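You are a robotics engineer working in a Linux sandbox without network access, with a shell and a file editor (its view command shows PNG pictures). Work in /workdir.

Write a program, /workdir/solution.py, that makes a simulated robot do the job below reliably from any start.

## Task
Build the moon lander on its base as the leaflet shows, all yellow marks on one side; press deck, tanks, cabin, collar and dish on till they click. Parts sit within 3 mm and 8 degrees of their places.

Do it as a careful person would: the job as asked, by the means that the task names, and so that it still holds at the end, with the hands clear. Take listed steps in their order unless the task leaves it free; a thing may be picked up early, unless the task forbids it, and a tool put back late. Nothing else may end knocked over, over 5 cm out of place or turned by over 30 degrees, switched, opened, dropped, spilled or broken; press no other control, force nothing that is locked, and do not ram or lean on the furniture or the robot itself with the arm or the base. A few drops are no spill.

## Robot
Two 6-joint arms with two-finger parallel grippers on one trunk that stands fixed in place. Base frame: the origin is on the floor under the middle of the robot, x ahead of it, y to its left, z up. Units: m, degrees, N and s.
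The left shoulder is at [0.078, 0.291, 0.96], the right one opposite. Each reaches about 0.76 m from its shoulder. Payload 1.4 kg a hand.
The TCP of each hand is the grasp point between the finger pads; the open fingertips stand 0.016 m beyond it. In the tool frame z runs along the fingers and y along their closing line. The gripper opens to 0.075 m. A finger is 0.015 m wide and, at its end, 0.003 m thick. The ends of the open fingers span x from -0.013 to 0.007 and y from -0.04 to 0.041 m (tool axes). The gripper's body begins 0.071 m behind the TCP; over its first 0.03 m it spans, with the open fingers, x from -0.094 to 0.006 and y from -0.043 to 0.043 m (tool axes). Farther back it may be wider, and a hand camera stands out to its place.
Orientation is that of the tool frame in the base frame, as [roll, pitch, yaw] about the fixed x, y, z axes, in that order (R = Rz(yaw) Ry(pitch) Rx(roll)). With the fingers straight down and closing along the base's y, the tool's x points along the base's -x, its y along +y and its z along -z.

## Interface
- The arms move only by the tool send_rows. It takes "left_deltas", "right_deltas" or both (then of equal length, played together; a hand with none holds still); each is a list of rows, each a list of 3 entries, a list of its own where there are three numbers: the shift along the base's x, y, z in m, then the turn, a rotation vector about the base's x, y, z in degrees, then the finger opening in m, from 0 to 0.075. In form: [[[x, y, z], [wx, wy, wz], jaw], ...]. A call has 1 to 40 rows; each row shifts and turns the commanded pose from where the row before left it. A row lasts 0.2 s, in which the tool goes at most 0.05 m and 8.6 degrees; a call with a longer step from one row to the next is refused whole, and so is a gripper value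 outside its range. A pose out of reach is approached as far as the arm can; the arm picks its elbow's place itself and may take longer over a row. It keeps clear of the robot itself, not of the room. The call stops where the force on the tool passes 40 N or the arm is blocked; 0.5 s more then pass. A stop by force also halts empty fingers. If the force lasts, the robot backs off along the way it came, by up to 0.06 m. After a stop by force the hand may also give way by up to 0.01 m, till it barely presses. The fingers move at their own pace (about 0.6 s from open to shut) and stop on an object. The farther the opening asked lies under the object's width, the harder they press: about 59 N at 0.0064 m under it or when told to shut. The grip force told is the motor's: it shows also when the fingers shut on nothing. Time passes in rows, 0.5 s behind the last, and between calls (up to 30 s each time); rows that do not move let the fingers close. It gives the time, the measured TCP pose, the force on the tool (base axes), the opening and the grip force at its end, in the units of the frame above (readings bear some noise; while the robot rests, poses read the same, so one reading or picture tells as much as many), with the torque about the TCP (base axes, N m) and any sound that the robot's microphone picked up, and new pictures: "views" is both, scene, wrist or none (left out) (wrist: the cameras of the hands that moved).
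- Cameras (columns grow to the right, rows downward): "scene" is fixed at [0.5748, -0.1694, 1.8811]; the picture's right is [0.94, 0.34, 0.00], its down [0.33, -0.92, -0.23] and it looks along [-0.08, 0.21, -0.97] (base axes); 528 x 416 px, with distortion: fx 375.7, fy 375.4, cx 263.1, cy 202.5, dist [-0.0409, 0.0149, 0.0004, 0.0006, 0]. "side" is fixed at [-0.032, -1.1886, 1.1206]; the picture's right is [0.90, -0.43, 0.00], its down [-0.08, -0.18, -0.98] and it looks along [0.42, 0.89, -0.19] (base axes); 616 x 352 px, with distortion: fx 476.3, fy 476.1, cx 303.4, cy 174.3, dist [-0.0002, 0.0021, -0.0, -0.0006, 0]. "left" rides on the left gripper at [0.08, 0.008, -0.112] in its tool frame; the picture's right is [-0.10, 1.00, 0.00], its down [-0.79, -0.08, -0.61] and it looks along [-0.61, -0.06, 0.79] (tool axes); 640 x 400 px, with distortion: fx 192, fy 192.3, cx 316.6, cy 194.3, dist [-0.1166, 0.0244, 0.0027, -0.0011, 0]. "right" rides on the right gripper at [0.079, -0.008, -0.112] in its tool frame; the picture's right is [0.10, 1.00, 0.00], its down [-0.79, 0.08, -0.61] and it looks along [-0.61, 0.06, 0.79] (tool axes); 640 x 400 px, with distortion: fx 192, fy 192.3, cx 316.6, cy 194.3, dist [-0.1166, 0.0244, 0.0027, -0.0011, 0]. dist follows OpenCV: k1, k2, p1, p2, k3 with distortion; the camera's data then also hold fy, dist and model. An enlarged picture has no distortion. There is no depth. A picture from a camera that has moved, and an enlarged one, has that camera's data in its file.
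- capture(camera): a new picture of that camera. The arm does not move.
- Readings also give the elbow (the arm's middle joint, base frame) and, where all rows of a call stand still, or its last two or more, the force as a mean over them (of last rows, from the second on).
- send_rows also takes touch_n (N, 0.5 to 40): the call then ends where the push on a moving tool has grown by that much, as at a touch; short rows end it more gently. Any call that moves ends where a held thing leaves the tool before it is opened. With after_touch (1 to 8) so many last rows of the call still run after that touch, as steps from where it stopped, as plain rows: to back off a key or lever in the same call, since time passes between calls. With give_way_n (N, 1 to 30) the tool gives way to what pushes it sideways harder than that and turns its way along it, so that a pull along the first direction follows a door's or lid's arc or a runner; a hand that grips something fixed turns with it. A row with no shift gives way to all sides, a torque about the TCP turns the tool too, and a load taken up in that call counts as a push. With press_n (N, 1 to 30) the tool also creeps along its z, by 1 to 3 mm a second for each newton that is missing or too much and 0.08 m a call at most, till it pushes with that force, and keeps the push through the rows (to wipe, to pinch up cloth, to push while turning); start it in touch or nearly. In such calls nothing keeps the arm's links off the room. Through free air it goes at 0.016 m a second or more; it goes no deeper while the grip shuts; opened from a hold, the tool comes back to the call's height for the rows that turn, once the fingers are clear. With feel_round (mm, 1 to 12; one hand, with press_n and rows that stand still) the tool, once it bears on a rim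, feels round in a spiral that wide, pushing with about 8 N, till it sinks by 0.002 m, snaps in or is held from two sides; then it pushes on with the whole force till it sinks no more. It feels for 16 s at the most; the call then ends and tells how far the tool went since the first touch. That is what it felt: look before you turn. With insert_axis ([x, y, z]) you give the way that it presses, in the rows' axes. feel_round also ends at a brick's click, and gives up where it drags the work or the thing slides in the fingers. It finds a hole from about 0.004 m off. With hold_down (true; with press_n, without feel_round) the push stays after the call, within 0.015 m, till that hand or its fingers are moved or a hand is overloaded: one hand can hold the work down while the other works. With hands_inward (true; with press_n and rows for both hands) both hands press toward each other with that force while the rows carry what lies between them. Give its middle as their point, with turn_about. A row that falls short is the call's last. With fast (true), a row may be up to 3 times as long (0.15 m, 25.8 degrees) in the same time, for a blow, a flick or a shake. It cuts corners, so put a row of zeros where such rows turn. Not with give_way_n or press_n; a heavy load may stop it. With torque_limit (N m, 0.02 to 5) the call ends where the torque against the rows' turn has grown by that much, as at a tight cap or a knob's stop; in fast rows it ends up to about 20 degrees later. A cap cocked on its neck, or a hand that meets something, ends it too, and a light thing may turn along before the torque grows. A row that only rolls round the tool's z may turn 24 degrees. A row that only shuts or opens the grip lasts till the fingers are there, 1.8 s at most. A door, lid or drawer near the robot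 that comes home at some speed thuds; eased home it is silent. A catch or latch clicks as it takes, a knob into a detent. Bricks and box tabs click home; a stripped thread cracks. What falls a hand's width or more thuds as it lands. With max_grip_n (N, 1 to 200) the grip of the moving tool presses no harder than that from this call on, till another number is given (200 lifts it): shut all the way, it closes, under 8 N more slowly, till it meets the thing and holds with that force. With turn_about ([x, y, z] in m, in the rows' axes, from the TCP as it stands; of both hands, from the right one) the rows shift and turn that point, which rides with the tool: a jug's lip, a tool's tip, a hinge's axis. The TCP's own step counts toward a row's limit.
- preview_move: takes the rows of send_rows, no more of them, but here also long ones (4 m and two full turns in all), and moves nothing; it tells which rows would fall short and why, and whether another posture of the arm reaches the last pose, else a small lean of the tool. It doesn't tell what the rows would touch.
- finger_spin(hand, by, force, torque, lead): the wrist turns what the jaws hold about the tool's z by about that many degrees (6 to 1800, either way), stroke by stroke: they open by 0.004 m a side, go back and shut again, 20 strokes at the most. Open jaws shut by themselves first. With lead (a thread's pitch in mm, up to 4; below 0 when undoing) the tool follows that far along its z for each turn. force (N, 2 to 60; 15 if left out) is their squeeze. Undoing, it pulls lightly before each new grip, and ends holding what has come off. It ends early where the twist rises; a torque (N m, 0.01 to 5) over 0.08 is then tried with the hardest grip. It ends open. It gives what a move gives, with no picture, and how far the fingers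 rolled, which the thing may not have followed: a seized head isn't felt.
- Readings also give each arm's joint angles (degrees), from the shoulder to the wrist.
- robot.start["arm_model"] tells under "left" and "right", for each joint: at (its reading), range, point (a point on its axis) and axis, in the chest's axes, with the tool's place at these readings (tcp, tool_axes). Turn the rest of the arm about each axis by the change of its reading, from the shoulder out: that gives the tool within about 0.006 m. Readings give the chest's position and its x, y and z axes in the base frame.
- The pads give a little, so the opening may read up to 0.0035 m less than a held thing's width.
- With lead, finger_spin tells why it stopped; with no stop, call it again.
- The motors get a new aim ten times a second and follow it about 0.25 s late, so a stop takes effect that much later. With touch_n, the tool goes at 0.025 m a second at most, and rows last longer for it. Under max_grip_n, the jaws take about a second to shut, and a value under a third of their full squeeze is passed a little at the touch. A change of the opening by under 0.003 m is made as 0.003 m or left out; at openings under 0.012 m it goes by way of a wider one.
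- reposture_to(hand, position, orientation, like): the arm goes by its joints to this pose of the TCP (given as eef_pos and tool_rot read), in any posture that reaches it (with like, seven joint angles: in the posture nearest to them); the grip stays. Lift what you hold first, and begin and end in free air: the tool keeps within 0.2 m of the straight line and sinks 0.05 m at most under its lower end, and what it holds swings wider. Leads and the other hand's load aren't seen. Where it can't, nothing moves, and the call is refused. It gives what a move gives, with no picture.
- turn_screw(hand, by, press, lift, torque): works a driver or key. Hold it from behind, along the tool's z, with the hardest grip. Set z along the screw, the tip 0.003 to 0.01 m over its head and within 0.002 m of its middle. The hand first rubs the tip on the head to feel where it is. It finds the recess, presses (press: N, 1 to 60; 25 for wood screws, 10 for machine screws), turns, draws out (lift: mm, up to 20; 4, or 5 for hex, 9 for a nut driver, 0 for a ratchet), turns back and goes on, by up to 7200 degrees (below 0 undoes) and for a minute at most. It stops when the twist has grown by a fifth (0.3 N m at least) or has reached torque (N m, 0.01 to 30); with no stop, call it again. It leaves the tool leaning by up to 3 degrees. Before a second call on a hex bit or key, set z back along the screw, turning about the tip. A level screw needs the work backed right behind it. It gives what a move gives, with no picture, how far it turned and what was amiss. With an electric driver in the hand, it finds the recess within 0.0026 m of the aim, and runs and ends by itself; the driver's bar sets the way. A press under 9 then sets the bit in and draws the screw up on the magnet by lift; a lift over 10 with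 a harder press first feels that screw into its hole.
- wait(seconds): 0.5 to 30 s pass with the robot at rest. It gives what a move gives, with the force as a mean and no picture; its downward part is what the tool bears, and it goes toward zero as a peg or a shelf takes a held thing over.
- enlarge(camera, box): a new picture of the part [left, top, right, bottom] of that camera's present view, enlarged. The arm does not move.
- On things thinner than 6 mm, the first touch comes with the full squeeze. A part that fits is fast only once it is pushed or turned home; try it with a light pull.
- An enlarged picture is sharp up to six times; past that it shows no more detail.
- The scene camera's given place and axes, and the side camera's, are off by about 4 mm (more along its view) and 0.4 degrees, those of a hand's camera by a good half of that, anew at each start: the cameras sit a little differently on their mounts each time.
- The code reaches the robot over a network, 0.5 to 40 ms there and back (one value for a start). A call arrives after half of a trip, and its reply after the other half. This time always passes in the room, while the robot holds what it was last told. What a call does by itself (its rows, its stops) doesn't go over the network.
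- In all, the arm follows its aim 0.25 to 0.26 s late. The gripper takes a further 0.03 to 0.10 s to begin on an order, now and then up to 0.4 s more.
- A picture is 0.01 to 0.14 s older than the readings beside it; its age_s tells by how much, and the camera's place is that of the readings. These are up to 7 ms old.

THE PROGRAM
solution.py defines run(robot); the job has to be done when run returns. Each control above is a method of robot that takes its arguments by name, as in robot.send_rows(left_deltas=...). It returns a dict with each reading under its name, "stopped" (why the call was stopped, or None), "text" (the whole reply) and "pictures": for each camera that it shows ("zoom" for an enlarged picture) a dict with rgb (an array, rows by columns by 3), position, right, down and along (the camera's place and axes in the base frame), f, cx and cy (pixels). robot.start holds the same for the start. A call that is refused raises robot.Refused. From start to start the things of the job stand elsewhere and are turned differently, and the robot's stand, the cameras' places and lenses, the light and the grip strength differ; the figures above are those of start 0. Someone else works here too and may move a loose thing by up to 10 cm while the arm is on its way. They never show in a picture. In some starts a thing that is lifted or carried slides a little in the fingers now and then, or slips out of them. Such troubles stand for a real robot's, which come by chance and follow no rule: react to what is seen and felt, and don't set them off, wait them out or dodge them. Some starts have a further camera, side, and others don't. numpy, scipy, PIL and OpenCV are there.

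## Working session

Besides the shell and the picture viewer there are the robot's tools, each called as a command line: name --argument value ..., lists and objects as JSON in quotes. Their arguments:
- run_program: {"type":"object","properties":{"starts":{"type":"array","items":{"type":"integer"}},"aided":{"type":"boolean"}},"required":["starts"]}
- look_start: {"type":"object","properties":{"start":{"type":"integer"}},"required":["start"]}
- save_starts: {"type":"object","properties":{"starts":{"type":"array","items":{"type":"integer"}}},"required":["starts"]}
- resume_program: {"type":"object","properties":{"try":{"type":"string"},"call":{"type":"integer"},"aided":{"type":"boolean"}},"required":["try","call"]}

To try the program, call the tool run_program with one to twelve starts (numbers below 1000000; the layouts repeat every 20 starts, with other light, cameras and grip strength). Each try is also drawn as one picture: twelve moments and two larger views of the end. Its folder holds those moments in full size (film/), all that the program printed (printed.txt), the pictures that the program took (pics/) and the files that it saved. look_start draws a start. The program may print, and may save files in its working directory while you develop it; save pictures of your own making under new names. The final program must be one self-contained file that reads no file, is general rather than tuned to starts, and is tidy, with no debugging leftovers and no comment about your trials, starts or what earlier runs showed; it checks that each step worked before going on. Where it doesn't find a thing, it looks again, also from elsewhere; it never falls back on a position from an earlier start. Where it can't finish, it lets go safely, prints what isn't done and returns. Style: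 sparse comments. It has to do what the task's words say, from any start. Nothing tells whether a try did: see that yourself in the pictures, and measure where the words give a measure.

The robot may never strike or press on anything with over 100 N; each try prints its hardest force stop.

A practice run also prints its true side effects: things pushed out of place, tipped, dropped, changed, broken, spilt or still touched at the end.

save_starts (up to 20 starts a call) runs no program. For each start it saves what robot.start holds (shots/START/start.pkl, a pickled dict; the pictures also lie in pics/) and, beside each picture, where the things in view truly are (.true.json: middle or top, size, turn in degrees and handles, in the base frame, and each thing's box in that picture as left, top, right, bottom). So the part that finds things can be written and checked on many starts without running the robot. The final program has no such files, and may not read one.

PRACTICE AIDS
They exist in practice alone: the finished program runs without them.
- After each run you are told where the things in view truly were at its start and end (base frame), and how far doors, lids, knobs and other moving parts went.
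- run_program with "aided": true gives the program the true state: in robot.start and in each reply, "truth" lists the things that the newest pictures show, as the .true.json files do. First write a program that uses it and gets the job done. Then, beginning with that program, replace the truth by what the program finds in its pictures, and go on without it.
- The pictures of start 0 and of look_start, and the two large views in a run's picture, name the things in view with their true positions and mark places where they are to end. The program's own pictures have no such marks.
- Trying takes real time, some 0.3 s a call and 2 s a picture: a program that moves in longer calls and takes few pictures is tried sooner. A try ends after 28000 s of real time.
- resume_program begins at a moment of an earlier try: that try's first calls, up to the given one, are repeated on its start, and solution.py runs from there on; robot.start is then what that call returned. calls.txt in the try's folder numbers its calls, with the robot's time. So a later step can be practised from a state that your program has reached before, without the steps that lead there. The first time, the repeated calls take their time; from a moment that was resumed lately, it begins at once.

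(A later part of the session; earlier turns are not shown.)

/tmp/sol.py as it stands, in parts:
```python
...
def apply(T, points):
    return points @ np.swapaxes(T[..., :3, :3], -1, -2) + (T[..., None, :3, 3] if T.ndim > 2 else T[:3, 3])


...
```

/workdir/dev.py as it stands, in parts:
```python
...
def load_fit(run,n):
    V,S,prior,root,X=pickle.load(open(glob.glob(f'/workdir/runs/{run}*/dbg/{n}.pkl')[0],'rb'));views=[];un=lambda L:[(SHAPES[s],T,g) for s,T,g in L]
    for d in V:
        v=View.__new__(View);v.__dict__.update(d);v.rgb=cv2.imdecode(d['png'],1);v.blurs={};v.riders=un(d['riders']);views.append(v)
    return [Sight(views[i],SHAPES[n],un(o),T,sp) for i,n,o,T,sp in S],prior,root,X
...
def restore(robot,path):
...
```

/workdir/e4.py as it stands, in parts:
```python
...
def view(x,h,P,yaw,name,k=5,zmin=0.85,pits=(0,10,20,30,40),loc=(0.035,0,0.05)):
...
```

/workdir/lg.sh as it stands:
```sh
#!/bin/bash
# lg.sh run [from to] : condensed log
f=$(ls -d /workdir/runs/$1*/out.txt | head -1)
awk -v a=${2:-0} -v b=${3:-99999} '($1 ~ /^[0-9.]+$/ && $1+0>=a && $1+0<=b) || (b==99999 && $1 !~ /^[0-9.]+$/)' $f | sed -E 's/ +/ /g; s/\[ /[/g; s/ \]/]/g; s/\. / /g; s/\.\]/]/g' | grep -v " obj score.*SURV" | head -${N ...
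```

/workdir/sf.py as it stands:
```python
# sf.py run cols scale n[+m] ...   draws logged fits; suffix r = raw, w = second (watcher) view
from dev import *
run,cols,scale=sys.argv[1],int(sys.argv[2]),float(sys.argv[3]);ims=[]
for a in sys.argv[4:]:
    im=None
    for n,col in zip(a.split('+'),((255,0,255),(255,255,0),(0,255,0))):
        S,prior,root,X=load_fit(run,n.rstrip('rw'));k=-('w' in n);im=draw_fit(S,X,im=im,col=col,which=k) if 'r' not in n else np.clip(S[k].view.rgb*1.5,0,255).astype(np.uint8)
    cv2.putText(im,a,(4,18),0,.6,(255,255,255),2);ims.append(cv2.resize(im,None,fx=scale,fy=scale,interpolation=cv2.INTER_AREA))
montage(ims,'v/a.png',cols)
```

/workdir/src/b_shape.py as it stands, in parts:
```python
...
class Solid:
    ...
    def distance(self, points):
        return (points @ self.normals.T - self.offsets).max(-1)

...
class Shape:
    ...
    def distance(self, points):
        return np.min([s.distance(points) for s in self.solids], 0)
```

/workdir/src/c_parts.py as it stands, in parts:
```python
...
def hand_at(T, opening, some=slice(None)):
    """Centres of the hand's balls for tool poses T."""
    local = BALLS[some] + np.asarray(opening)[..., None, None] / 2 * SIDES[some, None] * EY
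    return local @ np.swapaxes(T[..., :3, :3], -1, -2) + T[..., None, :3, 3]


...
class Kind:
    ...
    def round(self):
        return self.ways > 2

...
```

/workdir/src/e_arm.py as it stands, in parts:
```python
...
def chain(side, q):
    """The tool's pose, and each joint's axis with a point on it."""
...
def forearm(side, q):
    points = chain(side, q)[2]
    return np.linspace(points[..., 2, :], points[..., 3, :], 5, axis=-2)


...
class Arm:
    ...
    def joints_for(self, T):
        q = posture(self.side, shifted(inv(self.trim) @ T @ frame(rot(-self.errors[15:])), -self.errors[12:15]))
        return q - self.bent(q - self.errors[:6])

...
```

View /workdir/v/a.png

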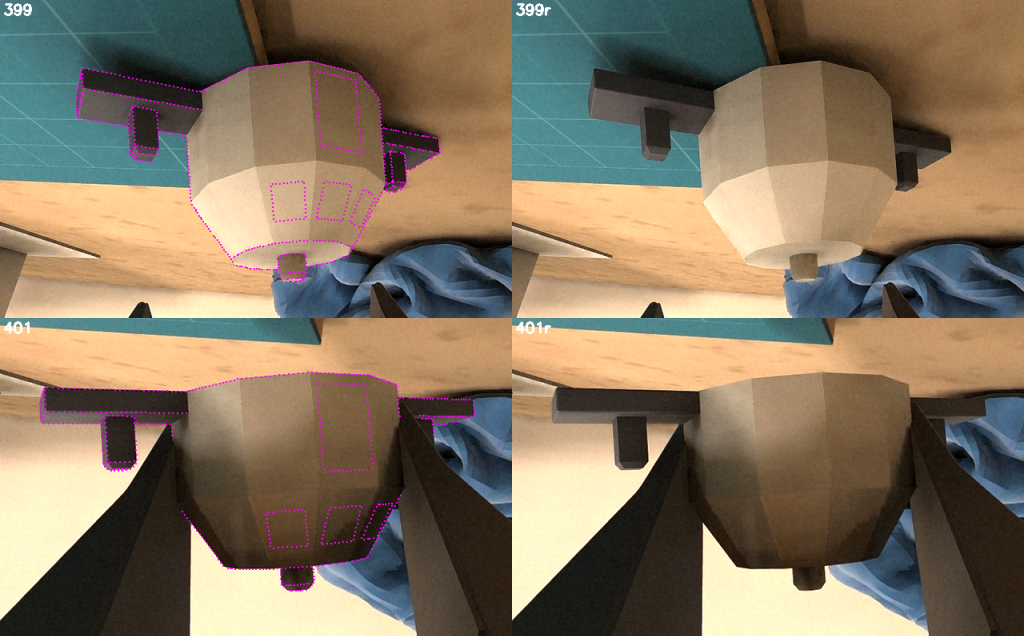

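View /workdir/v/b.png

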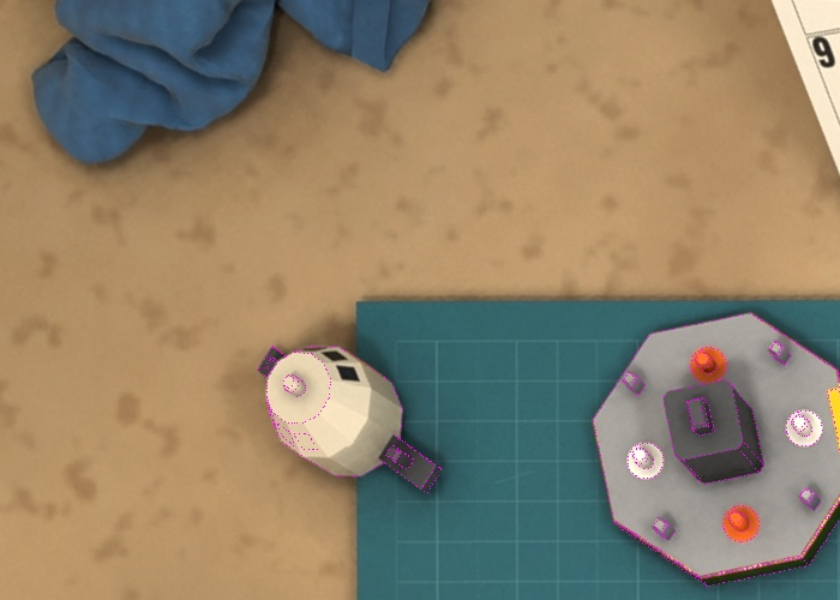

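```bash
cd /workdir; N=70 ./lg.sh 018_start54 406 530 | grep -v "found\|route\|follow" | cut -c1-150
```

```text
 414.1 fit#168 mat+base+rack+deck cam score 0.59 n 576 strain 5.3 [1.5 1.7 3.9] [0.3 -0.4 -0.5]
 414.1 fit#169 leg obj score 0.75 n 101 strain 0.5 [0.9 -1 -0.9] [0.4 0.5 0.2]
 417.6 fit#170 leg obj score 0.30 n 13 strain 0.1 [-0.1 0 0.3] [0.3 0.3 -0]
 417.6 fit#171 leg obj score 0.32 n 12 strain 0.2 [-0.2 0.1 1.2] [1.5 1.1 0.3]
 417.6 HITCH inspect < pick < advance < <lambda> < persist the leg is not where it was
 427.9 fit#172 mat cam score 0.60 n 8312 strain 1.6 [-2.3 -6.1 -0.7] [0.2 -0.1 -0]
 427.9 fit#173 base obj score 0.80 n 697 strain 0.0 [-0 0.2 0] [-0 -0 0]
 427.9 NOTE base 0.8 [-0 0.2 0 -0 -0 0.3]
 427.9 NOTE survey 11 loose [('leg', 1.13)]
 427.9 == leg pick right 11.5 q [-8 45 114 -24 88 86] grip [31 11 -31] [0 -1 -0.1] [-0.9 0 -0.3] call 339
 445.7 fit#174 mat+base+rack+deck cam score 0.61 n 454 strain 1.1 [-0.4 1 0.2] [0.2 -0.1 -0.2]
 445.7 fit#175 leg obj score 0.55 n 197 strain 4.2 [-0.1 1.4 1.9] [2.8 6.3 0.5]
 449.3 fit#176 leg obj score 0.49 n 249 strain 2.2 [-0.2 1.1 -0.1] [0.5 2.5 0.7]
 449.3 fit#177 leg obj score 0.57 n 241 strain 5.5 [-0.2 2.6 -0.7] [1.6 10.8 2.1]
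 449.3 settle [0.3 2.2 0.8] [1.4 10.4 2]
 451.1 settle [-2.3 -0.3 -1.5] [-0.2 0.5 0]
 452.6 settle [-2.3 -0.2 -1.3] [-0.2 0.6 0]
 454.1 settle [-2.4 -0.8 -1.5] [-0.2 0.6 -0.1]
 457.2 closed on 0.0 of 4.1
 457.2 HITCH close < pick < advance < <lambda> < persist the fingers missed the leg
 466.5 fit#178 mat cam score 0.60 n 8312 strain 1.6 [-2.4 -6.1 -0.7] [0.2 -0.1 -0]
 466.5 fit#179 base obj score 0.81 n 697 strain 0.0 [-0.1 0.3 0] [-0 -0 -0]
 466.5 NOTE base 0.81 [-0.1 0.3 0 -0 -0 -0]
 466.5 NOTE survey 11 loose []
 466.5 == leg pick right 11.6 q [0 49 114 -36 111 78] grip [30 9 -26] [0.2 -0.8 -0.6] [-0.9 0 -0.3] call 371
 483.6 fit#180 mat+base+rack+deck cam score 0.67 n 420 strain 1.0 [-0.6 0.8 -0.5] [0.2 -0.2 0.1]
 483.6 fit#181 leg obj score 0.65 n 169 strain 0.4 [0.6 0.1 0.7] [-0.3 1.7 -0.8]
```

```bash
cd /workdir; cat src/g_plan.py
```

```text
# ---------------------------------------------------------------- planning

HOVER = 0.035
SLACKS = ((0.007, 0.0), (0.004, 0.8), (0.0025, 2.5))
LETTING_GO = ((0.0035, 0.0), (0.0017, 1.5))
SETTING_DOWN, HANDING_OVER = 4.0, 5.0


def awkward(q):
    """The cost of postures that come near the ends of the joints."""
    room = np.minimum(q - LOW, HIGH - q)
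    cost = 2 * (np.maximum(1 - room / [10, 15, 32, 18, 55, 18], 0) ** 2).sum(-1)
    return np.where((room > 0).all(-1), cost, np.inf)


def access(arm, T, width, things, slacks, rise=HOVER, force=0.0):
    """The cost of bringing the tool down to each pose, and the opening with which to do it."""
    shape = T.shape[:-2]
    T, width = T.reshape(-1, 4, 4), np.broadcast_to(width, shape).ravel()
    q = arm.joints_for(T)
    reach = np.maximum(awkward(q), awkward(arm.joints_for(shifted(T, rise * EZ))))
    live = np.flatnonzero(np.isfinite(reach))
    if force and len(live):
        pressing = q[live] + windup(arm.side, q[live], T[live, :3, 3], -force * EZ)
        reach[live] = np.maximum(reach[live], awkward(pressing) / 2)
    cost, opening = np.full(len(T), np.inf), width.copy()
    for slack, extra in slacks:
        live = np.flatnonzero(reach + extra + 1.0 < cost)
        ways = np.linspace(0, rise, 3)[:, None, None] * np.tile(EZ, (len(live), 1))
        wide = np.minimum(width[live] + 2 * slack, WIDEST)
        new = reach[live] + extra + crowding(T[live], wide, things, ways)
        better = new < cost[live]
        cost[live[better]], opening[live[better]] = new[better], wide[better]
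    return cost.reshape(shape), opening.reshape(shape)


def backed(T, by=HOVER):
    return shifted(T, -by * T[..., :3, 2])


@functools.cache
def meeting_poses():
    """Poses in the air between the arms at which a part may change hands."""
    R = Rotation.random(2400, random_state=0).as_matrix()
    return frame(R, np.array([[0.36, 0, 0.98], [0.42, 0, 0.98], [0.42, 0, 1.04]])[np.arange(len(R)) % 3])


def meeting_costs(side, grip):
    """For each meeting pose, the cost for an arm of holding the part there and of backing away."""
    T = meeting_poses() @ grip.T
    balls = hand_at(T, WIDEST, SIDES == 0) - RADII[SIDES == 0, None]
    free = (balls[..., 2].min(1) > 0.9) & (balls[..., 0].min(1) > 0.18)
    cost = np.maximum(awkward(posture(side, T)), awkward(posture(side, backed(T))))
    return np.where(free, cost + (side * T[:, 1, 2] - 1) ** 2 / 2, np.inf).astype(np.float32)


def sharing_costs(kind, held, offered):
    """The cost of taking a part with each offered grip while the other hand holds it."""
    T, width = np.array([g.T for g in offered]), np.array([g.width for g in offered])
    ways = -np.linspace(0, HOVER, 3)[:, None, None] * T[:, :3, 2]
    other = [Thing(shape, U) for shape, U in hand_shapes(held.T, held.width + 0.008)]
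    cost = crowding(T, width + 0.012, other, ways, 0.003, 0.012) / 2
    live = np.flatnonzero(np.isfinite(cost))
    cost[live] += crowding(T[live], width[live] + 0.012, [Thing(kind.shape, np.eye(4))], ways[:, live])
    eyes = apply(T[live], EYE[None])[:, 0] + ways[::2, live]
    for target, extra in ((T[live, :3, 3], 3.0), (kind.shape.centre[None], 1.0)):
        cost[live] += extra * hidden(eyes, target, other).sum(0)
    return cost


@functools.cache
def meetings(kind):
    """The grips with which a hand can take the part in the air, and what is known of them beforehand."""
    spins = kind.spins[::max(kind.ways // 4, 1)]
    offered = [Grip(S @ g.T, g.width, g.cost, g.firm) for S in spins for g in kind.grips]
    costs = {side: np.array([meeting_costs(side, g) for g in offered]) for side in (-1, 1)}
    pairs = {side: np.array([(costs[side][k] + costs[-side]).min(1) for k in range(len(kind.grips))]) for side in costs}
    sharing = np.array([sharing_costs(kind, g, offered) for g in kind.grips])
    return offered, costs, {side: pairs[side] + sharing for side in pairs}


def vantage(arm, holder, seat, world):
    """The pose from which the free arm sees best what the holder cannot: how far from its camera the part is."""
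    part, T = holder.part, raised(seat, holder.part.kind.peg + 0.003)
    bearing, slope, aside, distance = np.array(list(itertools.product(
        range(-120, 121, 12), (8, 18, 30, 45), (-30, 0, 30), (0.27, 0.33, 0.4)))).T
    R = turn(EZ, bearing + aside) @ turn(EY, slope + 12) @ FLANGE
    eyes = T[:3, 3] - distance[:, None] * (turn(EZ, bearing) @ turn(EY, slope) @ EX)
    poses = frame(R, eyes - R @ arm.mount[:3, 3])
    q = arm.joints_for(poses)
    cost = np.where(eyes[:, 2] > world.mat.T[2, 3] + 0.11, awkward(q) + abs(aside) / 150 - 4 * distance, np.inf)
    live = np.flatnonzero(cost < 2)
    things = world.things(part) + arm_things(holder, holder.nearest(seat @ holder.grip.T))
    things += arm_things(holder, holder.nearest(raised(T, HOVER) @ holder.grip.T))
    still = np.zeros((1, len(live), 3))
    cost[live] += crowding(poses[live], np.full(len(live), arm.width), things, still, 0.05, 0.09)
    cost[live[gaps(forearm(arm.side, q[live]), np.zeros(5), things, 0.09).min(1) < 0.09]] = np.inf
    sight = unit(T[:3, 3] - apply(T @ holder.grip.T, holder.mount[:3, 3]))
    blockers = [(shape, U, MM) for shape, U in hand_shapes(T @ holder.grip.T, holder.width)]
    blockers += [(thing.shape, thing.T, 0) for thing in [world.base] + world.fitted()]
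    lens, best = copy.copy(arm.lens), (-1, None)
    for k in np.argsort(cost)[:min(150, np.sum(cost < 2))]:
        lens.T = poses[k] @ arm.mount
        index, uv, normal = visible_edges(lens, part.shape, T, blockers, 0.7)
        points = part.shape.points[index]
        shown = np.sum((lens.pixels(apply(T, points) + MM * sight) - uv) * normal, 1) ** 2 @ np.exp(-norm(points) / 0.04)
        best = max(best, (np.log(shown + 1e-6) - cost[k], poses[k]), key=lambda pair: pair[0])
    log("  vantage", round(best[0], 1), np.sum(cost < 2), best[1] is not None and np.round(arm.joints_for(best[1])))  #DEV
    return best[1]


@dataclass
class Move:
    """One step for a part: the grip is in the axes of the part at its pose T."""
    verb: str
    cost: float
    arm: Arm = None
    T: np.ndarray = None
    grip: Grip = None
    opening: float = WIDEST
    seat: int = None


class Plan:
    """The cheapest way to a seat from every grip, setting the part down or handing it over where needed.
    A part whose turn has not come is only put aside, away from those that are due."""

    def __init__(self, world, arms, part, failed, due):
        self.world, self.arms, self.part, self.kind, self.failed = world, arms, part, part.kind, failed
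        self.aside = part.kind.name not in due
        self.shunned = [other.centre for other in world.loose(due) + [part]] * self.aside
        self.things, self.others = world.things(part), [other for other in world.loose() if other is not part]
        self.grips = np.array([g.T for g in self.kind.grips])
        self.widths, self.costs, firm = np.array([(g.width, g.cost, g.firm) for g in self.kind.grips]).T
        self.value = {arm: np.full(len(firm), np.inf) for arm in arms}
        if not self.aside:
            self.numbers, seats = zip(*world.seats(self.kind).items())
            self.seats = np.array(seats)[:, None] @ self.kind.spins
            points = apply(self.seats[:, 0], self.kind.shape.sample(200))
            self.covering = gaps(points, np.zeros(points.shape[1]), self.others, 0.001) < 0.001
            for arm in arms:
                self.value[arm][firm > 0] = self.fitting(arm, self.grips[firm > 0], self.widths[firm > 0])[0].min((0, 1))
        self.places, self.regrips, self.handing, self.pinching = [], None, False, False

    def blamed(self, verb, arm, T):
        """An extra cost for poses of the tool like those at which this step failed before."""
        cost = np.zeros(T.shape[:-2])
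        for was, who, U in self.failed:
            if (was, who) == (verb, arm):
                cost += 2 * np.exp(-norm(T[..., :3, 3] - U[:3, 3]) / 0.03 - norm(norm(T[..., :3, :3] - U[:3, :3])) / 0.6)
        return cost

    def fitting(self, arm, grips, widths):
        T = self.seats[:, :, None] @ grips
        cost, opening = access(arm, T, widths, self.things, LETTING_GO, self.kind.peg + 0.025, 28 * self.kind.clicks)
        live = np.isfinite(cost)
        eyes, mouths = apply(T[live], EYE[None])[:, 0], np.broadcast_to(self.seats[:, :, None], T.shape)[live][:, :3, 3]
        cost[live] += 2 * hidden(eyes + self.kind.peg * EZ, mouths + (self.kind.peg + 0.002) * EZ, self.things)
        return cost + self.blamed("fit", arm, T) + np.where(self.covering.any(1), np.inf, 0)[:, None, None], opening

    def reaching(self, arm, places, grips, widths):
        """Costs and openings by place, spin and grip for a part that lies in each place."""
        held = self.kind.spins[:, None] @ grips
        cost = np.full((len(places),) + held.shape[:2], np.inf)
        opening, floor = cost.copy(), self.world.table.corners[:, 2].max() - self.world.table.give
        for rest in np.unique(places[:, 2].round(4), axis=0):
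            same = np.flatnonzero((places[:, 2].round(4) == rest).all(1))
            T, width = (places[same[0]] @ held).reshape(-1, 4, 4), np.tile(widths, len(held))
            k = np.flatnonzero((T[:, 2, 2] < -0.3) & ((hand_at(T, width)[..., 2] - RADII).min(1) > floor))
            ways = np.linspace(0, HOVER, 3)[:, None, None] * np.tile(EZ, (len(k), 1))
            own = crowding(T[k], np.minimum(width[k] + 0.008, WIDEST), [Thing(self.kind.shape, places[same[0]])], ways, easy=0.003)
            k, own = k[np.isfinite(own)], own[np.isfinite(own)]
            found, wide = access(arm, places[same, None] @ held.reshape(-1, 4, 4)[k], width[k], self.things, SLACKS)
            index = (same[:, None],) + np.unravel_index(k, held.shape[:2])
            cost[index], opening[index] = found + own + 2 * T[k, 2, 1] ** 2, wide
        return cost, opening

    def widen(self):
        """Adds the next sort of detour; tells whether there was one left."""
        if self.regrips is None:
            clearings = self.world.clearings(self.part, self.shunned)
            for point, yaw in itertools.product(clearings, range(0, 360, 360 if self.kind.round else 15)):
                R = turn(EZ, yaw) @ self.kind.rests[0]
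                foot = np.r_[(R @ self.kind.shape.centre)[:2], (self.kind.shape.corners @ R[2]).min()]
                self.places.append(frame(R, point - foot))
            self.places = np.array(self.places).reshape(-1, 4, 4)
            self.regrips = {arm: self.reaching(arm, self.places, self.grips, self.widths)[0].min(1) for arm in self.arms}
        elif not self.handing:
            self.handing = True
        else:
            self.pinching, was = True, self.pinching
            return not was
        for _ in range(4):
            self.onward = np.min([self.regrips[arm] + self.costs + (0 if self.aside else self.value[arm]) for arm in self.arms], (0, 2))
            for arm, other in (self.arms, self.arms[::-1]):
                down = (self.regrips[arm] + self.onward[:, None]).min(0, initial=np.inf) + SETTING_DOWN
                self.value[arm] = np.minimum(self.value[arm], down)
                if self.handing:
                    over = meetings(self.kind)[2][arm.side] + self.taken(other)
                    self.value[arm] = np.minimum(self.value[arm], over.min(1) + HANDING_OVER)
        return True

    def taken(self, arm):
        return np.resize(self.value[arm] + self.costs, len(meetings(self.kind)[0]))

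    def grasps(self, arm, grips, onward):
        """Ways to pick the part up with these grips, the cheapest first."""
        T, (poses, widths, costs) = self.part.T, (np.array(v) for v in zip(*((g.T, g.width, g.cost) for g in grips)))
        cost, opening = (v[0] for v in self.reaching(arm, T[None], poses, widths))
        cost += costs + onward + self.blamed("pick", arm, T @ self.kind.spins[:, None] @ poses)
        for spin, k in zip(*np.unravel_index(np.argsort(cost, None)[:np.isfinite(cost).sum()], cost.shape)):
            yield Move("pick", cost[spin, k], arm, T @ self.kind.spins[spin], grips[k], opening[spin, k])

    def picks(self):
        for arm in self.arms:
            yield from itertools.islice(self.grasps(arm, self.kind.grips, self.value[arm]), 1)
            for move in itertools.islice(self.grasps(arm, self.kind.spare_grips, 0), 6 * self.pinching):
                yield replace(move, cost=move.cost + min(way.cost for way in self.onwards(arm, move.grip)))

    def onwards(self, arm, grip):
        if grip.firm and not self.aside:
            cost, opening = self.fitting(arm, grip.tipped([0, -2.5, 2.5]), [grip.width])
            k = np.unravel_index((cost + [0, 1.5, 1.5]).argmin(), cost.shape)
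            yield Move("fit", cost[k], arm, self.seats[k[:2]], grip, opening[k], self.numbers[k[0]])
        if len(self.places):
            tipped = grip.tipped([0, -6, 6, -13, 13])
            cost, opening = self.reaching(arm, self.places, tipped, [grip.width] * 5)
            cost += self.onward[:, None, None] + SETTING_DOWN + [0, 1.5, 1.5, 4, 4]
            k = np.unravel_index(cost.argmin(), cost.shape)
            yield Move("set down", cost[k], arm, self.places[k[0]] @ self.kind.spins[k[1]], replace(grip, T=tipped[k[2]]), opening[k])
        if self.handing:
            other = self.arms[self.arms[0] is arm]
            offered, costs, _ = meetings(self.kind)
            cost = costs[other.side] + meeting_costs(arm.side, grip)
            cost = cost + (sharing_costs(self.kind, grip, offered) + self.taken(other) + HANDING_OVER)[:, None]
            k, at = np.unravel_index(cost.argmin(), cost.shape)
            yield Move("hand over", cost[k, at], other, meeting_poses()[at], offered[k], offered[k].width + 0.012)

    def next_move(self, holder=None):
        while True:
            moves = self.onwards(holder, holder.grip) if holder else self.picks()
            best = min(moves, key=lambda move: move.cost, default=Move("", np.inf))
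            enough = 3 + SETTING_DOWN * (1 + (self.regrips is not None)) + 3 * (holder is None)
            if best.cost < enough or not self.widen():
                return best if np.isfinite(best.cost) else None

    def blockers(self):
        """What lies on the part's seats, or else the fewest neighbours without which it could be picked up."""
        if not self.aside and self.covering.any(1).all():
            return list(itertools.compress(self.others, self.covering.any(0)))
        near = sorted(self.others, key=lambda other: norm(other.centre - self.part.centre))[:4]
        for some in itertools.chain(*(itertools.combinations(near, count) for count in (1, 2, 3, 4))):
            self.things = self.world.things(self.part, *some)
            if any(np.isfinite(move.cost) for move in self.picks()):
                return some
        return ()
```

```bash
cd /workdir; N=170 ./lg.sh 018_start54 483 560 | grep -v "found\|route\|follow" | cut -c1-130; python sf.py 018_start54 3 0.62 169 171 175 177 181 182 187 188 189
```

```text
 483.6 fit#180 mat+base+rack+deck cam score 0.67 n 420 strain 1.0 [-0.6 0.8 -0.5] [0.2 -0.2 0.1]
 483.6 fit#181 leg obj score 0.65 n 169 strain 0.4 [0.6 0.1 0.7] [-0.3 1.7 -0.8]
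 487.2 fit#182 leg obj score 0.58 n 130 strain 0.5 [-0.2 -0.4 -1] [0.3 0.6 0.2]
 487.2 settle [-7.1 -0.6 -9.3] [0.3 1.8 0.3]
 488.8 settle [-6.8 -1.1 -9.3] [0.3 1.8 0.2]
 490.3 settle [-5.9 0.2 -8.8] [0.3 1.8 0.5]
 491.8 settle [-6.2 -0.4 -8.6] [0.2 1.9 0.4]
 494.5 closed on 0.0 of 4.1
 494.5 HITCH close < pick < advance < <lambda> < persist the fingers missed the leg
 503.5 fit#183 mat cam score 0.60 n 8312 strain 1.6 [-2.3 -6.1 -0.7] [0.2 -0.1 -0]
 503.5 fit#184 base obj score 0.80 n 697 strain 0.0 [-0 0.2 0] [0 -0 0]
 503.5 NOTE base 0.8 [-0 0.2 0 0 -0 0.7]
 503.5 NOTE survey 11 loose [('leg', 1.14)]
 503.5 == leg pick right 12.9 q [2 50 116 -41 116 81] grip [30 9 -26] [0.2 -0.8 -0.6] [-0.9 0 -0.3] call 403
 520.6 fit#185 mat+base+rack+deck cam score 0.67 n 384 strain 1.1 [-0.4 -1.1 -0.7] [0.1 -0.2 -0]
 520.6 fit#186 leg obj score 0.64 n 184 strain 1.8 [-1.4 1.9 2.2] [1.8 1.4 -0.6]
 524.2 fit#187 leg obj score 0.61 n 123 strain 3.2 [-2 1.7 0.5] [0.8 -1.1 0.4]
 524.2 settle [-0.4 2.9 -0.4] [1 -1.6 0.6]
 525.8 settle [-0.2 1.9 -0.4] [0.6 0.5 0.4]
 526.9 closed on 4.8 of 4.1
 528.6 fit#188 leg obj score 0.27 n 169 strain 2.1 [-1.2 1.7 0.7] [0.5 -0.6 0.1]
 528.6 fit#189 leg obj score 0.09 n 147 strain 3.2 [-10.6 -4.1 9] [9.5 -1.3 9.6]
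 528.6 HITCH measure_load < pick < advance < <lambda> < persist the leg is not seen in the hand
 531.6 fit#190 leg obj score 0.20 n 242 strain 0.4 [-0.7 0.5 0.1] [0.4 -0.8 0.3]
 531.6 fit#191 leg obj score 0.20 n 242 strain 0.2 [-1.1 1.1 0.4] [0.5 -1.1 0.3]
 536.9 fit#192 mat cam score 0.60 n 8312 strain 1.6 [-2.4 -6.1 -0.7] [0.2 -0.1 -0]
 536.9 fit#193 base obj score 0.80 n 697 strain 0.0 [0 0.2 0] [-0 -0 0.1]
 536.9 NOTE base 0.8 [0 0.2 0 -0 -0 0.9]
 536.9 NOTE survey 11 loose [('leg', 1.14)]
 536.9 == leg set down right 7.4 q [63 68 54 16 101 17] grip [30 9 -27] [0.2 -0.8 -0.6] [-0.9 0 -0.3] call 434
 557.6 fit#194 mat+base+rack+deck cam score 0.65 n 1150 strain 7.3 [0.2 -3.1 -4.9] [-0.6 -0.3 0.4]
 557.6 fit#195 leg obj score 0.23 n 250 strain 1.6 [-0.8 -1.1 0.1] [-1.5 -1 -0.2]
 557.6 fit#196 leg obj score 0.22 n 244 strain 1.3 [-2.5 -2.8 2.1] [0.9 1.5 -0.1]
 557.6 HITCH measure_load < set_down < advance < <lambda> < persist the leg is not seen in the hand
```

View /workdir/v/a.png

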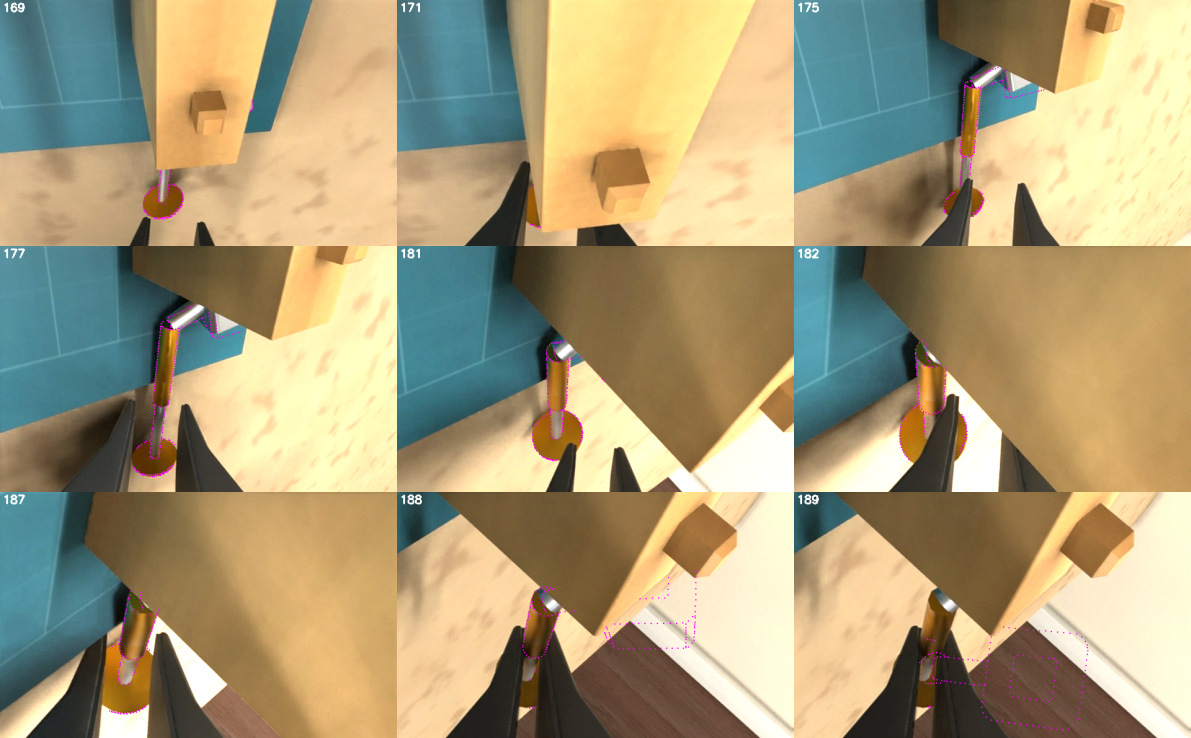

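```bash
cd /workdir; python - <<'E'
import cv2,numpy as np
a=cv2.imread('/workdir/runs/018_start54/dbg/survey6.jpg')[:560,1300:];b=cv2.imread('/workdir/runs/018_start54/dbg/survey503.jpg')[:560,1300:]
cv2.imwrite('/workdir/v/b.png',np.hstack([a,b]))
E
python sf.py 018_start54 2 0.8 191 196; grep "^ *[0-9.]* == leg" runs/018_start54/out.txt | cut -c1-170
```

```text
 219.9 == leg pick right 7.0 q [ 24.  42. 111.  -9. 100. -75.] grip [ 41.  -6. -28.] [-0.8  0.5 -0.4] [0.5 0.9 0.2] call 195
 246.3 == leg hand over left 5.6 q [ 28.  -2. 121.   7.  55.  -0.] grip [-5.  0. 20.] [ 0.4  0.  -0.9] [0. 1. 0.] call 206
 282.0 == leg fit left 0.2 q [ 24.  55.  57.  48.  80. -17.] grip [-4. -0. 21.] [ 0.4  0.  -0.9] [-0.  1.  0.] call 226
 310.7 == leg pick right 9.2 q [ 4. 50. 80. 41. 84. 30.] grip [-4. 10.  7.] [ 0.3 -1.   0. ] [ 0.  0. -1.] call 248
 332.8 == leg set down right 8.7 q [ 16.  22. 132.  13.  96.  46.] grip [-4. 11.  7.] [ 0.3 -1.   0. ] [ 0.  0. -1.] call 259
 344.9 == leg pick right 4.4 q [-14.  32. 153. -21.  47. 110.] grip [ 0. 12. 22.] [-0.  -0.8 -0.6] [ 1. -0.  0.] call 267
 362.7 == leg fit right 0.0 q [46. 43. 91. -7. 83.  2.] grip [-1. 11. 24.] [ 0.1 -0.8 -0.6] [1.  0.  0.1] call 279
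 405.9 == leg pick right 9.2 q [  0.  57.  71.  41. 109.  93.] grip [ 30.  10. -28.] [ 0.1 -0.9 -0.4] [-0.9  0.  -0.3] call 312
 427.9 == leg pick right 11.5 q [ -8.  45. 114. -24.  88.  86.] grip [ 31.  11. -31.] [ 0.  -1.  -0.1] [-0.9  0.  -0.3] call 339
 466.5 == leg pick right 11.6 q [  0.  49. 114. -36. 111.  78.] grip [ 30.   9. -26.] [ 0.2 -0.8 -0.6] [-0.9  0.  -0.3] call 371
 503.5 == leg pick right 12.9 q [  2.  50. 116. -41. 116.  81.] grip [ 30.   9. -26.] [ 0.2 -0.8 -0.6] [-0.9  0.  -0.3] call 403
 536.9 == leg set down right 7.4 q [ 63.  68.  54.  16. 101.  17.] grip [ 30.   9. -27.] [ 0.2 -0.8 -0.6] [-0.9  0.  -0.3] call 434
 569.1 == leg set down right 7.4 q [ 64.  68.  53.  16. 101.  17.] grip [ 30.   9. -27.] [ 0.2 -0.8 -0.6] [-0.9  0.  -0.3] call 459
```

View /workdir/v/b.png

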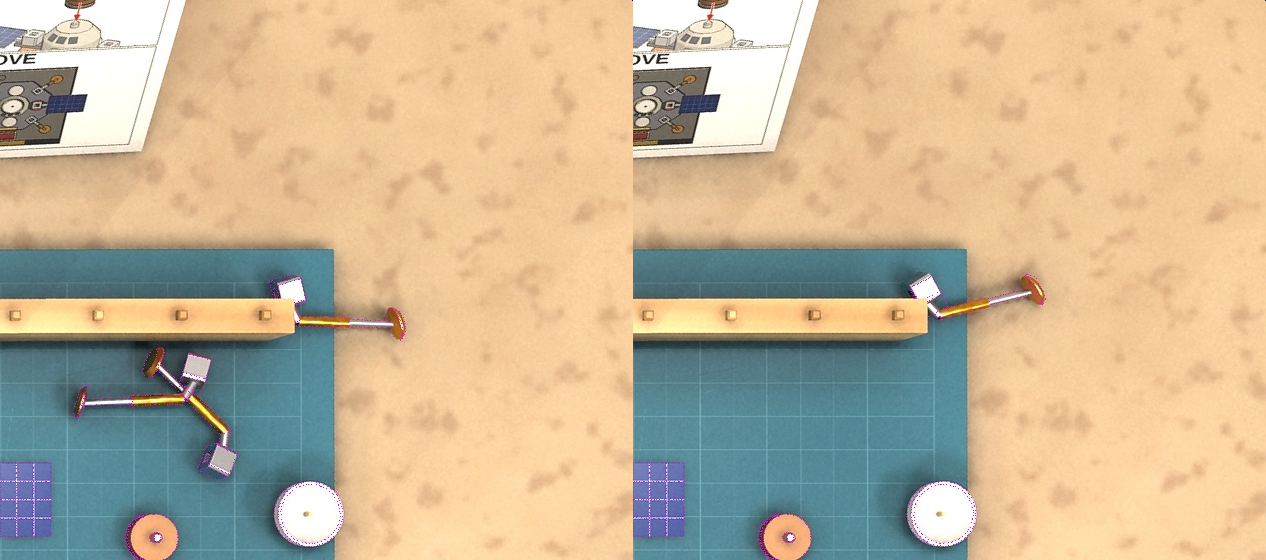

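View /workdir/v/a.png

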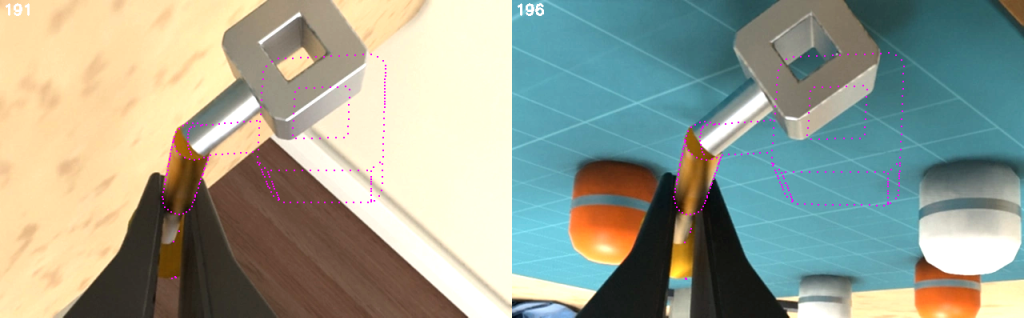

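```bash
cd /workdir; cat > c4.py <<'E'
from dev import *
job=restore(None,'/workdir/runs/018_start54/dbg/state371.pkl');w=job.world;arm=[a for a in job.arms if a.name=='right'][0]
for n in (177,182,187):
    S,prior,root,X=load_fit('018_start54',n);T=S[0].view.T@inv(arm.mount)
    B=hand_at(T,0.015)
    for t,nm in ((w.rack,'rack'),(w.mat,'mat'),(w.table,'table')):
        d=t.shape.distance(apply(inv(t.T),B))-RADII;k=np.argsort(d)[:3];print(n,nm,[(np.round(BALLS[i]/MM).tolist(),round(d[i]/MM,1)) for i in k])
    q=arm.joints_for(T);print(np.round(q),np.round(forearm(1,q),3)[[0,-1]],np.round(chain(1,q)[2][3:5],3), np.round(T[:3,3],3))
E
python c4.py; N=170 ./lg.sh 018_start54 483 495 | grep follow | cut -c1-150
```

```text
177 rack [([-6.0, -11.0, -70.0], np.float64(38.5)), ([-6.0, 11.0, -70.0], np.float64(39.7)), ([-6.0, 33.0, -70.0], np.float64(40.9))]
177 mat [([4.0, -3.0, 2.0], np.float64(6.5)), ([4.0, -2.0, 6.0], np.float64(6.7)), ([5.0, -2.0, 9.0], np.float64(6.9))]
177 table [([5.0, -2.0, 15.0], np.float64(5.0)), ([3.0, -2.0, 15.0], np.float64(5.0)), ([1.0, -2.0, 15.0], np.float64(5.0))]
[ -8.  45. 108. -10.  85.  86.] [[ 0.263 -0.33   1.148]
 [ 0.428 -0.354  0.959]] [[ 0.428 -0.354  0.959]
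 [ 0.472 -0.36   0.9  ]] [ 0.568 -0.323  0.757]
182 rack [([-6.0, 11.0, -70.0], np.float64(11.6)), ([-6.0, 33.0, -70.0], np.float64(14.2)), ([-6.0, -11.0, -70.0], np.float64(15.6))]
182 mat [([4.0, -3.0, -2.0], np.float64(9.6)), ([3.0, -3.0, -7.0], np.float64(10.3)), ([4.0, -3.0, 2.0], np.float64(11.3))]
182 table [([5.0, -2.0, 15.0], np.float64(9.2)), ([3.0, -2.0, 15.0], np.float64(10.0)), ([5.0, -2.0, 12.0], np.float64(10.4))]
[  1.  47. 112. -31. 113.  79.] [[ 0.274 -0.297  1.139]
 [ 0.415 -0.295  0.93 ]] [[ 0.415 -0.295  0.93 ]
 [ 0.473 -0.294  0.884]] [ 0.593 -0.324  0.761]
187 rack [([-6.0, 33.0, -70.0], np.float64(6.4)), ([-6.0, 11.0, -70.0], np.float64(11.2)), ([89.0, 8.0, -124.0], np.float64(24.9))]
187 mat [([3.0, -4.0, -12.0], np.float64(3.3)), ([1.0, -5.0, -19.0], np.float64(4.9)), ([3.0, -3.0, -7.0], np.float64(5.8))]
187 table [([5.0, -2.0, 15.0], np.float64(0.3)), ([3.0, -2.0, 15.0], np.float64(1.1)), ([5.0, -2.0, 12.0], np.float64(1.5))]
[  2.  48. 116. -36. 116.  83.] [[ 0.277 -0.293  1.135]
 [ 0.401 -0.289  0.916]] [[ 0.401 -0.289  0.916]
 [ 0.459 -0.287  0.87 ]] [ 0.582 -0.323  0.752]
 483.6 follow right step [55.5 68.07 -0.05 -104.3 21.57 77.62] miss [0.36 0.22 0.79 0.5 0.1 0.17]
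 484.9 follow right step [-0.05 0.09 -2.45 2.94 1.09 0.33] miss [-0.07 -0.17 -0.46 -0.25 -0.32 -0.1]
 487.2 follow right step [0.06 4.81 0.1 -4.02 0.32 0.1] miss [0.08 0.03 -0.83 -0.46 0.14 0.05]
 488.8 follow right step [0 0.44 0.41 0.96 0 0] miss [0.04 -0.47 -0.29 -1.07 -0.09 -0.04]
 490.3 follow right step [-0.09 0.47 0.29 1.07 0 0] miss [-0.01 -0.48 -0.09 -1.21 0.16 0.14]
 491.8 follow right step [0 0.49 0.09 1.21 0 0] miss [0.05 -0.41 -0.09 -1.41 -0.12 0.01]
 493.4 follow right step [0 0.4 0.09 1.41 0 0] miss [0.06 -0.4 -0.17 -1.2 0.07 0.08]
```

```bash
cd /workdir; for r in 76 78 43; do echo "## $r"; grep -n "HITCH" runs/018_start$r/out.txt | cut -c1-150; done; for r in 76 78 43; do echo "## $r"; grep -B14 "HITCH close" runs/018_start$r/out.txt | grep -v route| sed -E 's/ +/ /g' | cut -c1-150; done
```

```text
## 76
40:  52.9 HITCH inspect < pick < advance < <lambda> < persist the bell is not where it was
565: 518.1 HITCH nearest < straight < hand_over < advance < <lambda> < persist the left arm cannot reach
1188:1063.9 HITCH close < hand_over < advance < <lambda> < persist the fingers missed the wing
## 78
539: 511.0 HITCH send < follow < travel < set_down < advance < <lambda> < persist the right arm was stopped
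1258:1212.1 HITCH close < hand_over < advance < <lambda> < persist the fingers missed the wing
1896:1461.6 HITCH engage < drive_home < fit < advance < <lambda> < persist the wing does not find its peg
2324:1611.1 HITCH engage < drive_home < fit < advance < <lambda> < persist the wing does not find its peg
## 43
292: 255.1 HITCH close < pick < advance < <lambda> < persist the fingers missed the leg
332: 304.8 HITCH send < follow < travel < hand_over < advance < <lambda> < persist the left arm was stopped
## 76
1053.1 follow left step [ 0.09 -1.9 0.39 0. -1.27 0. ] miss [-0.1 0.2 0.38 1.32 1.84 -0.36]
1053.1 settle [-2.3 -5. 10.1] [-1.7 -1.3 -1.6]
1054.7 follow left step [ 0.12 -0.28 -0.1 -1.81 -1.84 0. ] miss [-0.15 0.2 -0.01 1.71 1.78 -0.56]
1054.7 fit#439 wing obj score 0.70 n 108 strain 2.4 [-0.4 -0.9 0.4] [-0.1 -0.6 -1. ]
1056.5 follow left step [-0.15 0.11 0.11 -2.48 -2.98 0.58] miss [-0.44 1.73 -0.06 0.43 0.19 -0.45]
1056.5 settle [-5.4 -2.3 14.3] [-1.1 -1.6 -0.5]
1058.1 follow left step [ 0.57 -1.77 -0.15 0. 0. 0. ] miss [-0.23 0.35 -0.37 2.18 1.99 -0.35]
1058.1 settle [-4.1 -5.8 8.4] [-2. -1.3 -2. ]
1059.7 follow left step [ 0.2 -0.37 0.57 -2.61 -2.19 0. ] miss [-0.21 -0.16 0.33 1.59 2.11 -0.58]
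1059.7 settle [-2.8 -6.7 8.2] [-2. -0.3 -1.8]
1061.2 follow left step [ 0.15 0.2 -0.33 -1.59 -2.11 1.38] miss [ 0.07 1.83 -0.49 0.83 1.6 -0.5 ]
1061.2 settle [-7.1 -1.1 13.7] [-1.6 -1.4 -1.3]
1062.8 follow left step [ 0. -1.74 0. 0. -1.6 0. ] miss [-0.11 0.14 0.06 1.93 2.21 -0.6 ]
1063.9 closed on 0.0 of 2.0
1063.9 HITCH close < hand_over < advance < <lambda> < persist the fingers missed the wing
## 78
1201.5 settle [-0.3 -0.5 -1.1] [ 0.2 -0. 0.3]
1203.0 follow left step [0.11 0.15 0. 0. 0. 0. ] miss [-0.04 0.28 -0.04 0.49 0.06 0.04]
1203.0 settle [ 1.5 -1.1 2.1] [-0.2 -0.8 0.3]
1204.7 follow left step [ 0. -0.61 0.6 -1. 0. 0. ] miss [-0.02 -0.5 0.14 -0.15 -0.06 -0.06]
1204.7 fit#444 wing obj score 0.55 n 264 strain 0.6 [ 0.3 -0.2 0.2] [-0.6 -0.2 0. ]
1204.7 settle [ 0.1 -0.5 -3.4] [-0. 0.4 0.3]
1206.3 follow left step [0. 0.5 0. 0. 0. 0. ] miss [ 0.02 -0.42 -0.05 0.17 -0.01 0.02]
1206.3 settle [ 0.6 -0.7 -3. ] [-0.1 0.2 0.3]
1207.9 follow left step [ 0. 0.54 -0.21 0. 0. 0. ] miss [ 0.03 0.13 -0.17 0.72 -0.01 -0.07]
1207.9 settle [ 1.9 -1.2 0.5] [-0.6 -0.6 0.4]
1209.5 follow left step [ 0. -0.66 1.08 -1.52 0. 0. ] miss [-0.03 0.37 -0.81 0.44 -0.03 0.02]
1209.5 settle [-1.1 0.3 -0.9] [-0.1 0.3 0.3]
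1211.0 follow left step [ 0. -0.08 0.32 0. 0. 0. ] miss [-0.01 0.09 -0.34 0.51 -0.02 0.03]
1212.1 closed on 0.6 of 2.0
1212.1 HITCH close < hand_over < advance < <lambda> < persist the fingers missed the wing
## 43
 241.9 follow left step [-81.89 -76.09 55.21 50.87 13.75 14.2 ] miss [ 0.19 -0.69 -1.19 -0.02 -0.2 -0.56]
 248.4 follow right step [ 64.38 71.19 -1.58 -113.04 26.28 87.2 ] miss [ 0.12 0.32 -0.27 0.53 -0.15 -0.08]
 248.4 fit#113 mat+base+rack+deck cam score 0.45 n 896 strain 2.7 [0.8 1. 0.3] [ 0.2 -0.1 0.8]
 248.4 fit#114 mat+base+rack+deck cam score 0.45 n 896 strain 0.5 [0.8 1. 0.3] [ 0.2 -0.1 0.8]
 248.4 fit#115 leg obj score 0.62 n 379 strain 1.7 [-0.1 0.3 0.7] [ 2.5 -4.6 0.1]
 250.0 follow right step [ -0.55 2.32 3.4 -10.44 -0.5 1.83] miss [-0.08 0.14 -0.2 1.13 -0.12 -0.17]
 252.2 follow right step [ 0.08 4.95 -1.11 -4.94 0.12 0.17] miss [-0.04 -0.05 -0.3 -0.53 -0.12 0.2 ]
 252.2 fit#116 leg obj score 0.31 n 279 strain 10.9 [-2.5 0.4 -2.1] [ 3.5 -3.3 1.1]
 252.2 fit#117 leg obj score 0.42 n 273 strain 4.9 [-3.2 0.6 -1.9] [ 6.2 -7.5 0.6]
 252.2 settle [-6.8 0.5 -0.1] [ 5.9 -6.6 0.7]
 254.0 follow right step [ -1.09 3.63 3.73 -13.41 -3.7 3.87] miss [-0.02 0.1 -0.2 -0.23 -0.05 -0.03]
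 254.0 settle [-1.2 -0.2 -1.1] [-0. 0.3 -0. ]
 255.1 closed on 0.0 of 4.1
 255.1 HITCH close < pick < advance < <lambda> < persist the fingers missed the leg
```

```bash
cd /workdir; grep -h "closed on" runs/01[678]*/out.txt | awk '{print $6, $4}' | sort -n | awk '{a[$1]=a[$1]" "$2} END{for(k in a) print k":"a[k]}' | sort -n | awk '{n=NF-1; printf "%s n=%d lo: %s %s %s %s %s hi: %s %s\n",$1,n,$2,$3,$4,$5,$6,$(NF-1),$NF}'; grep -h -B4 "HITCH send" runs/018_start{78,43}/out.txt | sed -E 's/ +/ /g'| cut -c1-330; python al.py 018_start78 1150 1800 | cut -c1-900
```

```text
2.0: n=16 lo: 0.0 0.6 1.0 1.0 1.0 hi: 1.2 1.2
4.1: n=49 lo: 0.0 0.0 0.0 2.6 2.6 hi: 5.3 5.3
5.9: n=17 lo: 4.7 4.8 4.8 4.8 4.8 hi: 5.5 5.5
13.8: n=14 lo: 13.2 13.2 13.3 13.3 13.3 hi: 13.5 13.5
15.7: n=74 lo: 14.4 14.6 14.6 14.6 14.6 hi: 15.5 18.7
15.8: n=3 lo: 14.7 14.8 15.1   hi: 14.8 15.1
16.0: n=3 lo: 14.9 15.0 15.1   hi: 15.0 15.1
17.8: n=34 lo: 0.0 17.0 17.0 17.1 17.1 hi: 17.4 17.5
20.0: n=1 lo: 18.7     hi: 20.0: 18.7
20.2: n=11 lo: 19.1 19.2 19.2 19.2 19.3 hi: 19.5 19.6
21.8: n=1 lo: 20.6     hi: 21.8: 20.6
26.1: n=84 lo: 24.0 24.0 24.1 24.1 24.1 hi: 25.2 25.2
28.2: n=12 lo: 26.4 26.6 26.6 26.6 26.7 hi: 27.1 27.1
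30.2: n=22 lo: 28.1 28.2 28.3 28.3 28.3 hi: 28.9 29.0
33.8: n=15 lo: 33.2 33.2 33.3 33.3 33.3 hi: 33.4 33.5
34.0: n=19 lo: 33.0 33.0 33.0 33.0 33.0 hi: 33.3 33.3
38.0: n=12 lo: 36.3 36.4 36.5 36.5 36.6 hi: 37.0 37.0
43.6: n=6 lo: 42.9 43.1 43.2 43.2 43.2 hi: 43.2 43.2
54.2: n=31 lo: 53.0 53.0 53.0 53.0 53.0 hi: 54.7 55.1
 507.7 fit#202 leg obj score 0.69 n 264 strain 3.6 [-1.8 -0.8 -0.9] [ 3.6 -0.5 0.5]
 507.7 == leg set down right 12.6 q [ 45. 68. 49. 38. 88. -12.] grip [ 31. 10. -30.] [ 0.2 -0.9 -0.4] [-0.9 -0.1 -0.3] call 372
 507.7 route right spare 0.1 rows 22 [ 0. -4.] [ 0. -14.]
 510.3 REPLY send_rows stopped in row 10 (right hand): the held thing left the tool; the commanded pose is now the measured one ['stopped in row 10 (right hand): the held thing left the tool; the commanded pose is now the measured one']
 511.0 HITCH send < follow < travel < set_down < advance < <lambda> < persist the right arm was stopped
--
 297.3 follow right step [ 21.51 -11.02 -62.19 104.73 -16.22 104.1 ] miss [ 0.1 -0.04 0.88 -0.17 0.3 0.06]
 297.3 fit#124 leg obj score 0.65 n 260 strain 7.6 [-0.9 1.3 1.2] [5.5 2.8 2.4]
 297.3 route left spare -6.8 rows 36 [-20. -32.] [-20. -32.]
 304.1 REPLY send_rows None ['left hand out of reach, approached as far as the arm can: row 29 (row 29: the arm would meet the other arm; short by 0.014 m and 3.0 degrees)']
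 304.8 HITCH send < follow < travel < hand_over < advance < <lambda> < persist the left arm was stopped
## 018_start78
C,wing,0.77,721,[1.3,5.6]
1157 wing pick R 8.3 |1181 HO L 8.3
   1212 HITCH close < hand_over < advance < <lambda> < persist the fingers missed the wing |1217 HO L 8.3 |1259 fit L 0.4 z[-0.1 1 0] c862 a14 s(5.1,-1.8,0.2) a14 s(2.0,-2.5,0.1) a14 s(5.4,-2.7,0.0) a14 s(5.1,-3.4,0.1) a14 s(5.5,-1.9,0.1) a14 s(5.4,-1.9,0.1)
   1462 HITCH engage < drive_home < fit < advance < <lambda> < persist the wing does not find its peg |1469 fit L 2.4 z[-0.1 1 0] c1146 a14 s(4.2,-4.3,-0.1) a14 s(3.6,-4.6,0.2) a14 s(4.7,-2.7,0.2) a7 s(1.2,-1.6,0.1) a5 s(-1.8,-1.1,0.2) s(-1.5,-1.6,0.2) a3 s(2.0,-0.4,0.1)
   1611 HITCH engage < drive_home < fit < advance < <lambda> < persist the wing does not find its peg |1618 fit L 4.4 z[-0.1 1 0] c1349 a5 s(-0.7,-0.7,-0.3) p6 s(-0.0,-0.5,-10.8) p4 =-0.27,-0.38,0.46 C,wing,0.83,742,[1.5,4.1]
1653 collar pick R 0.9 |1674 fit R 1.0 z[0.6 -0 -0.8] c1395 a5 s(-1.4,-0.5,0.2) p6 s(0.3,-0.1,-5.6) SNAP p13 =0.07,-0,0.08
1713 dish pick R 0.4 |1726 fit R 0.2 z[0.6 0 -0.8] c1436 a4 s(-1.4,-0.5,0.0) p6 s(-1.2,-0.5,0.0) s(-0.4,-0.2,-5.0) SNAP p13 =0.03,0.04,1.03 C,deck,0.74,588,[0.1,0] C,bell,0.72,91,[0.8,0.2] C,rover,0.77,268,[0.2,0.1] C,leg,0.74,67,[0.7,0.9] C,leg,0.7,297,[0.6,1] C,leg,0.71,294,[0.6,1.7] C,cabin,0.75,243,[0.2,0.1] C,wing,0.82,440,[1.5,4] C,wing,0.79,435,[1.1,4.3] C,dish,0.69,179,[1.1,0.3] C,orange,tank,0.82,70,[0.5,0.4] C,orange,tank,0.76,61,[0.7,0.6] C,white,tank,0.74,119,[0.2,0.7] C,white,tank,0.27,21,[3.1,2.1] C,collar,0.77,98,[0.3,0.5] C,leg,0.8,64,[0.9,1]
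   1796 cpu 178 real 2319 MB 431
```

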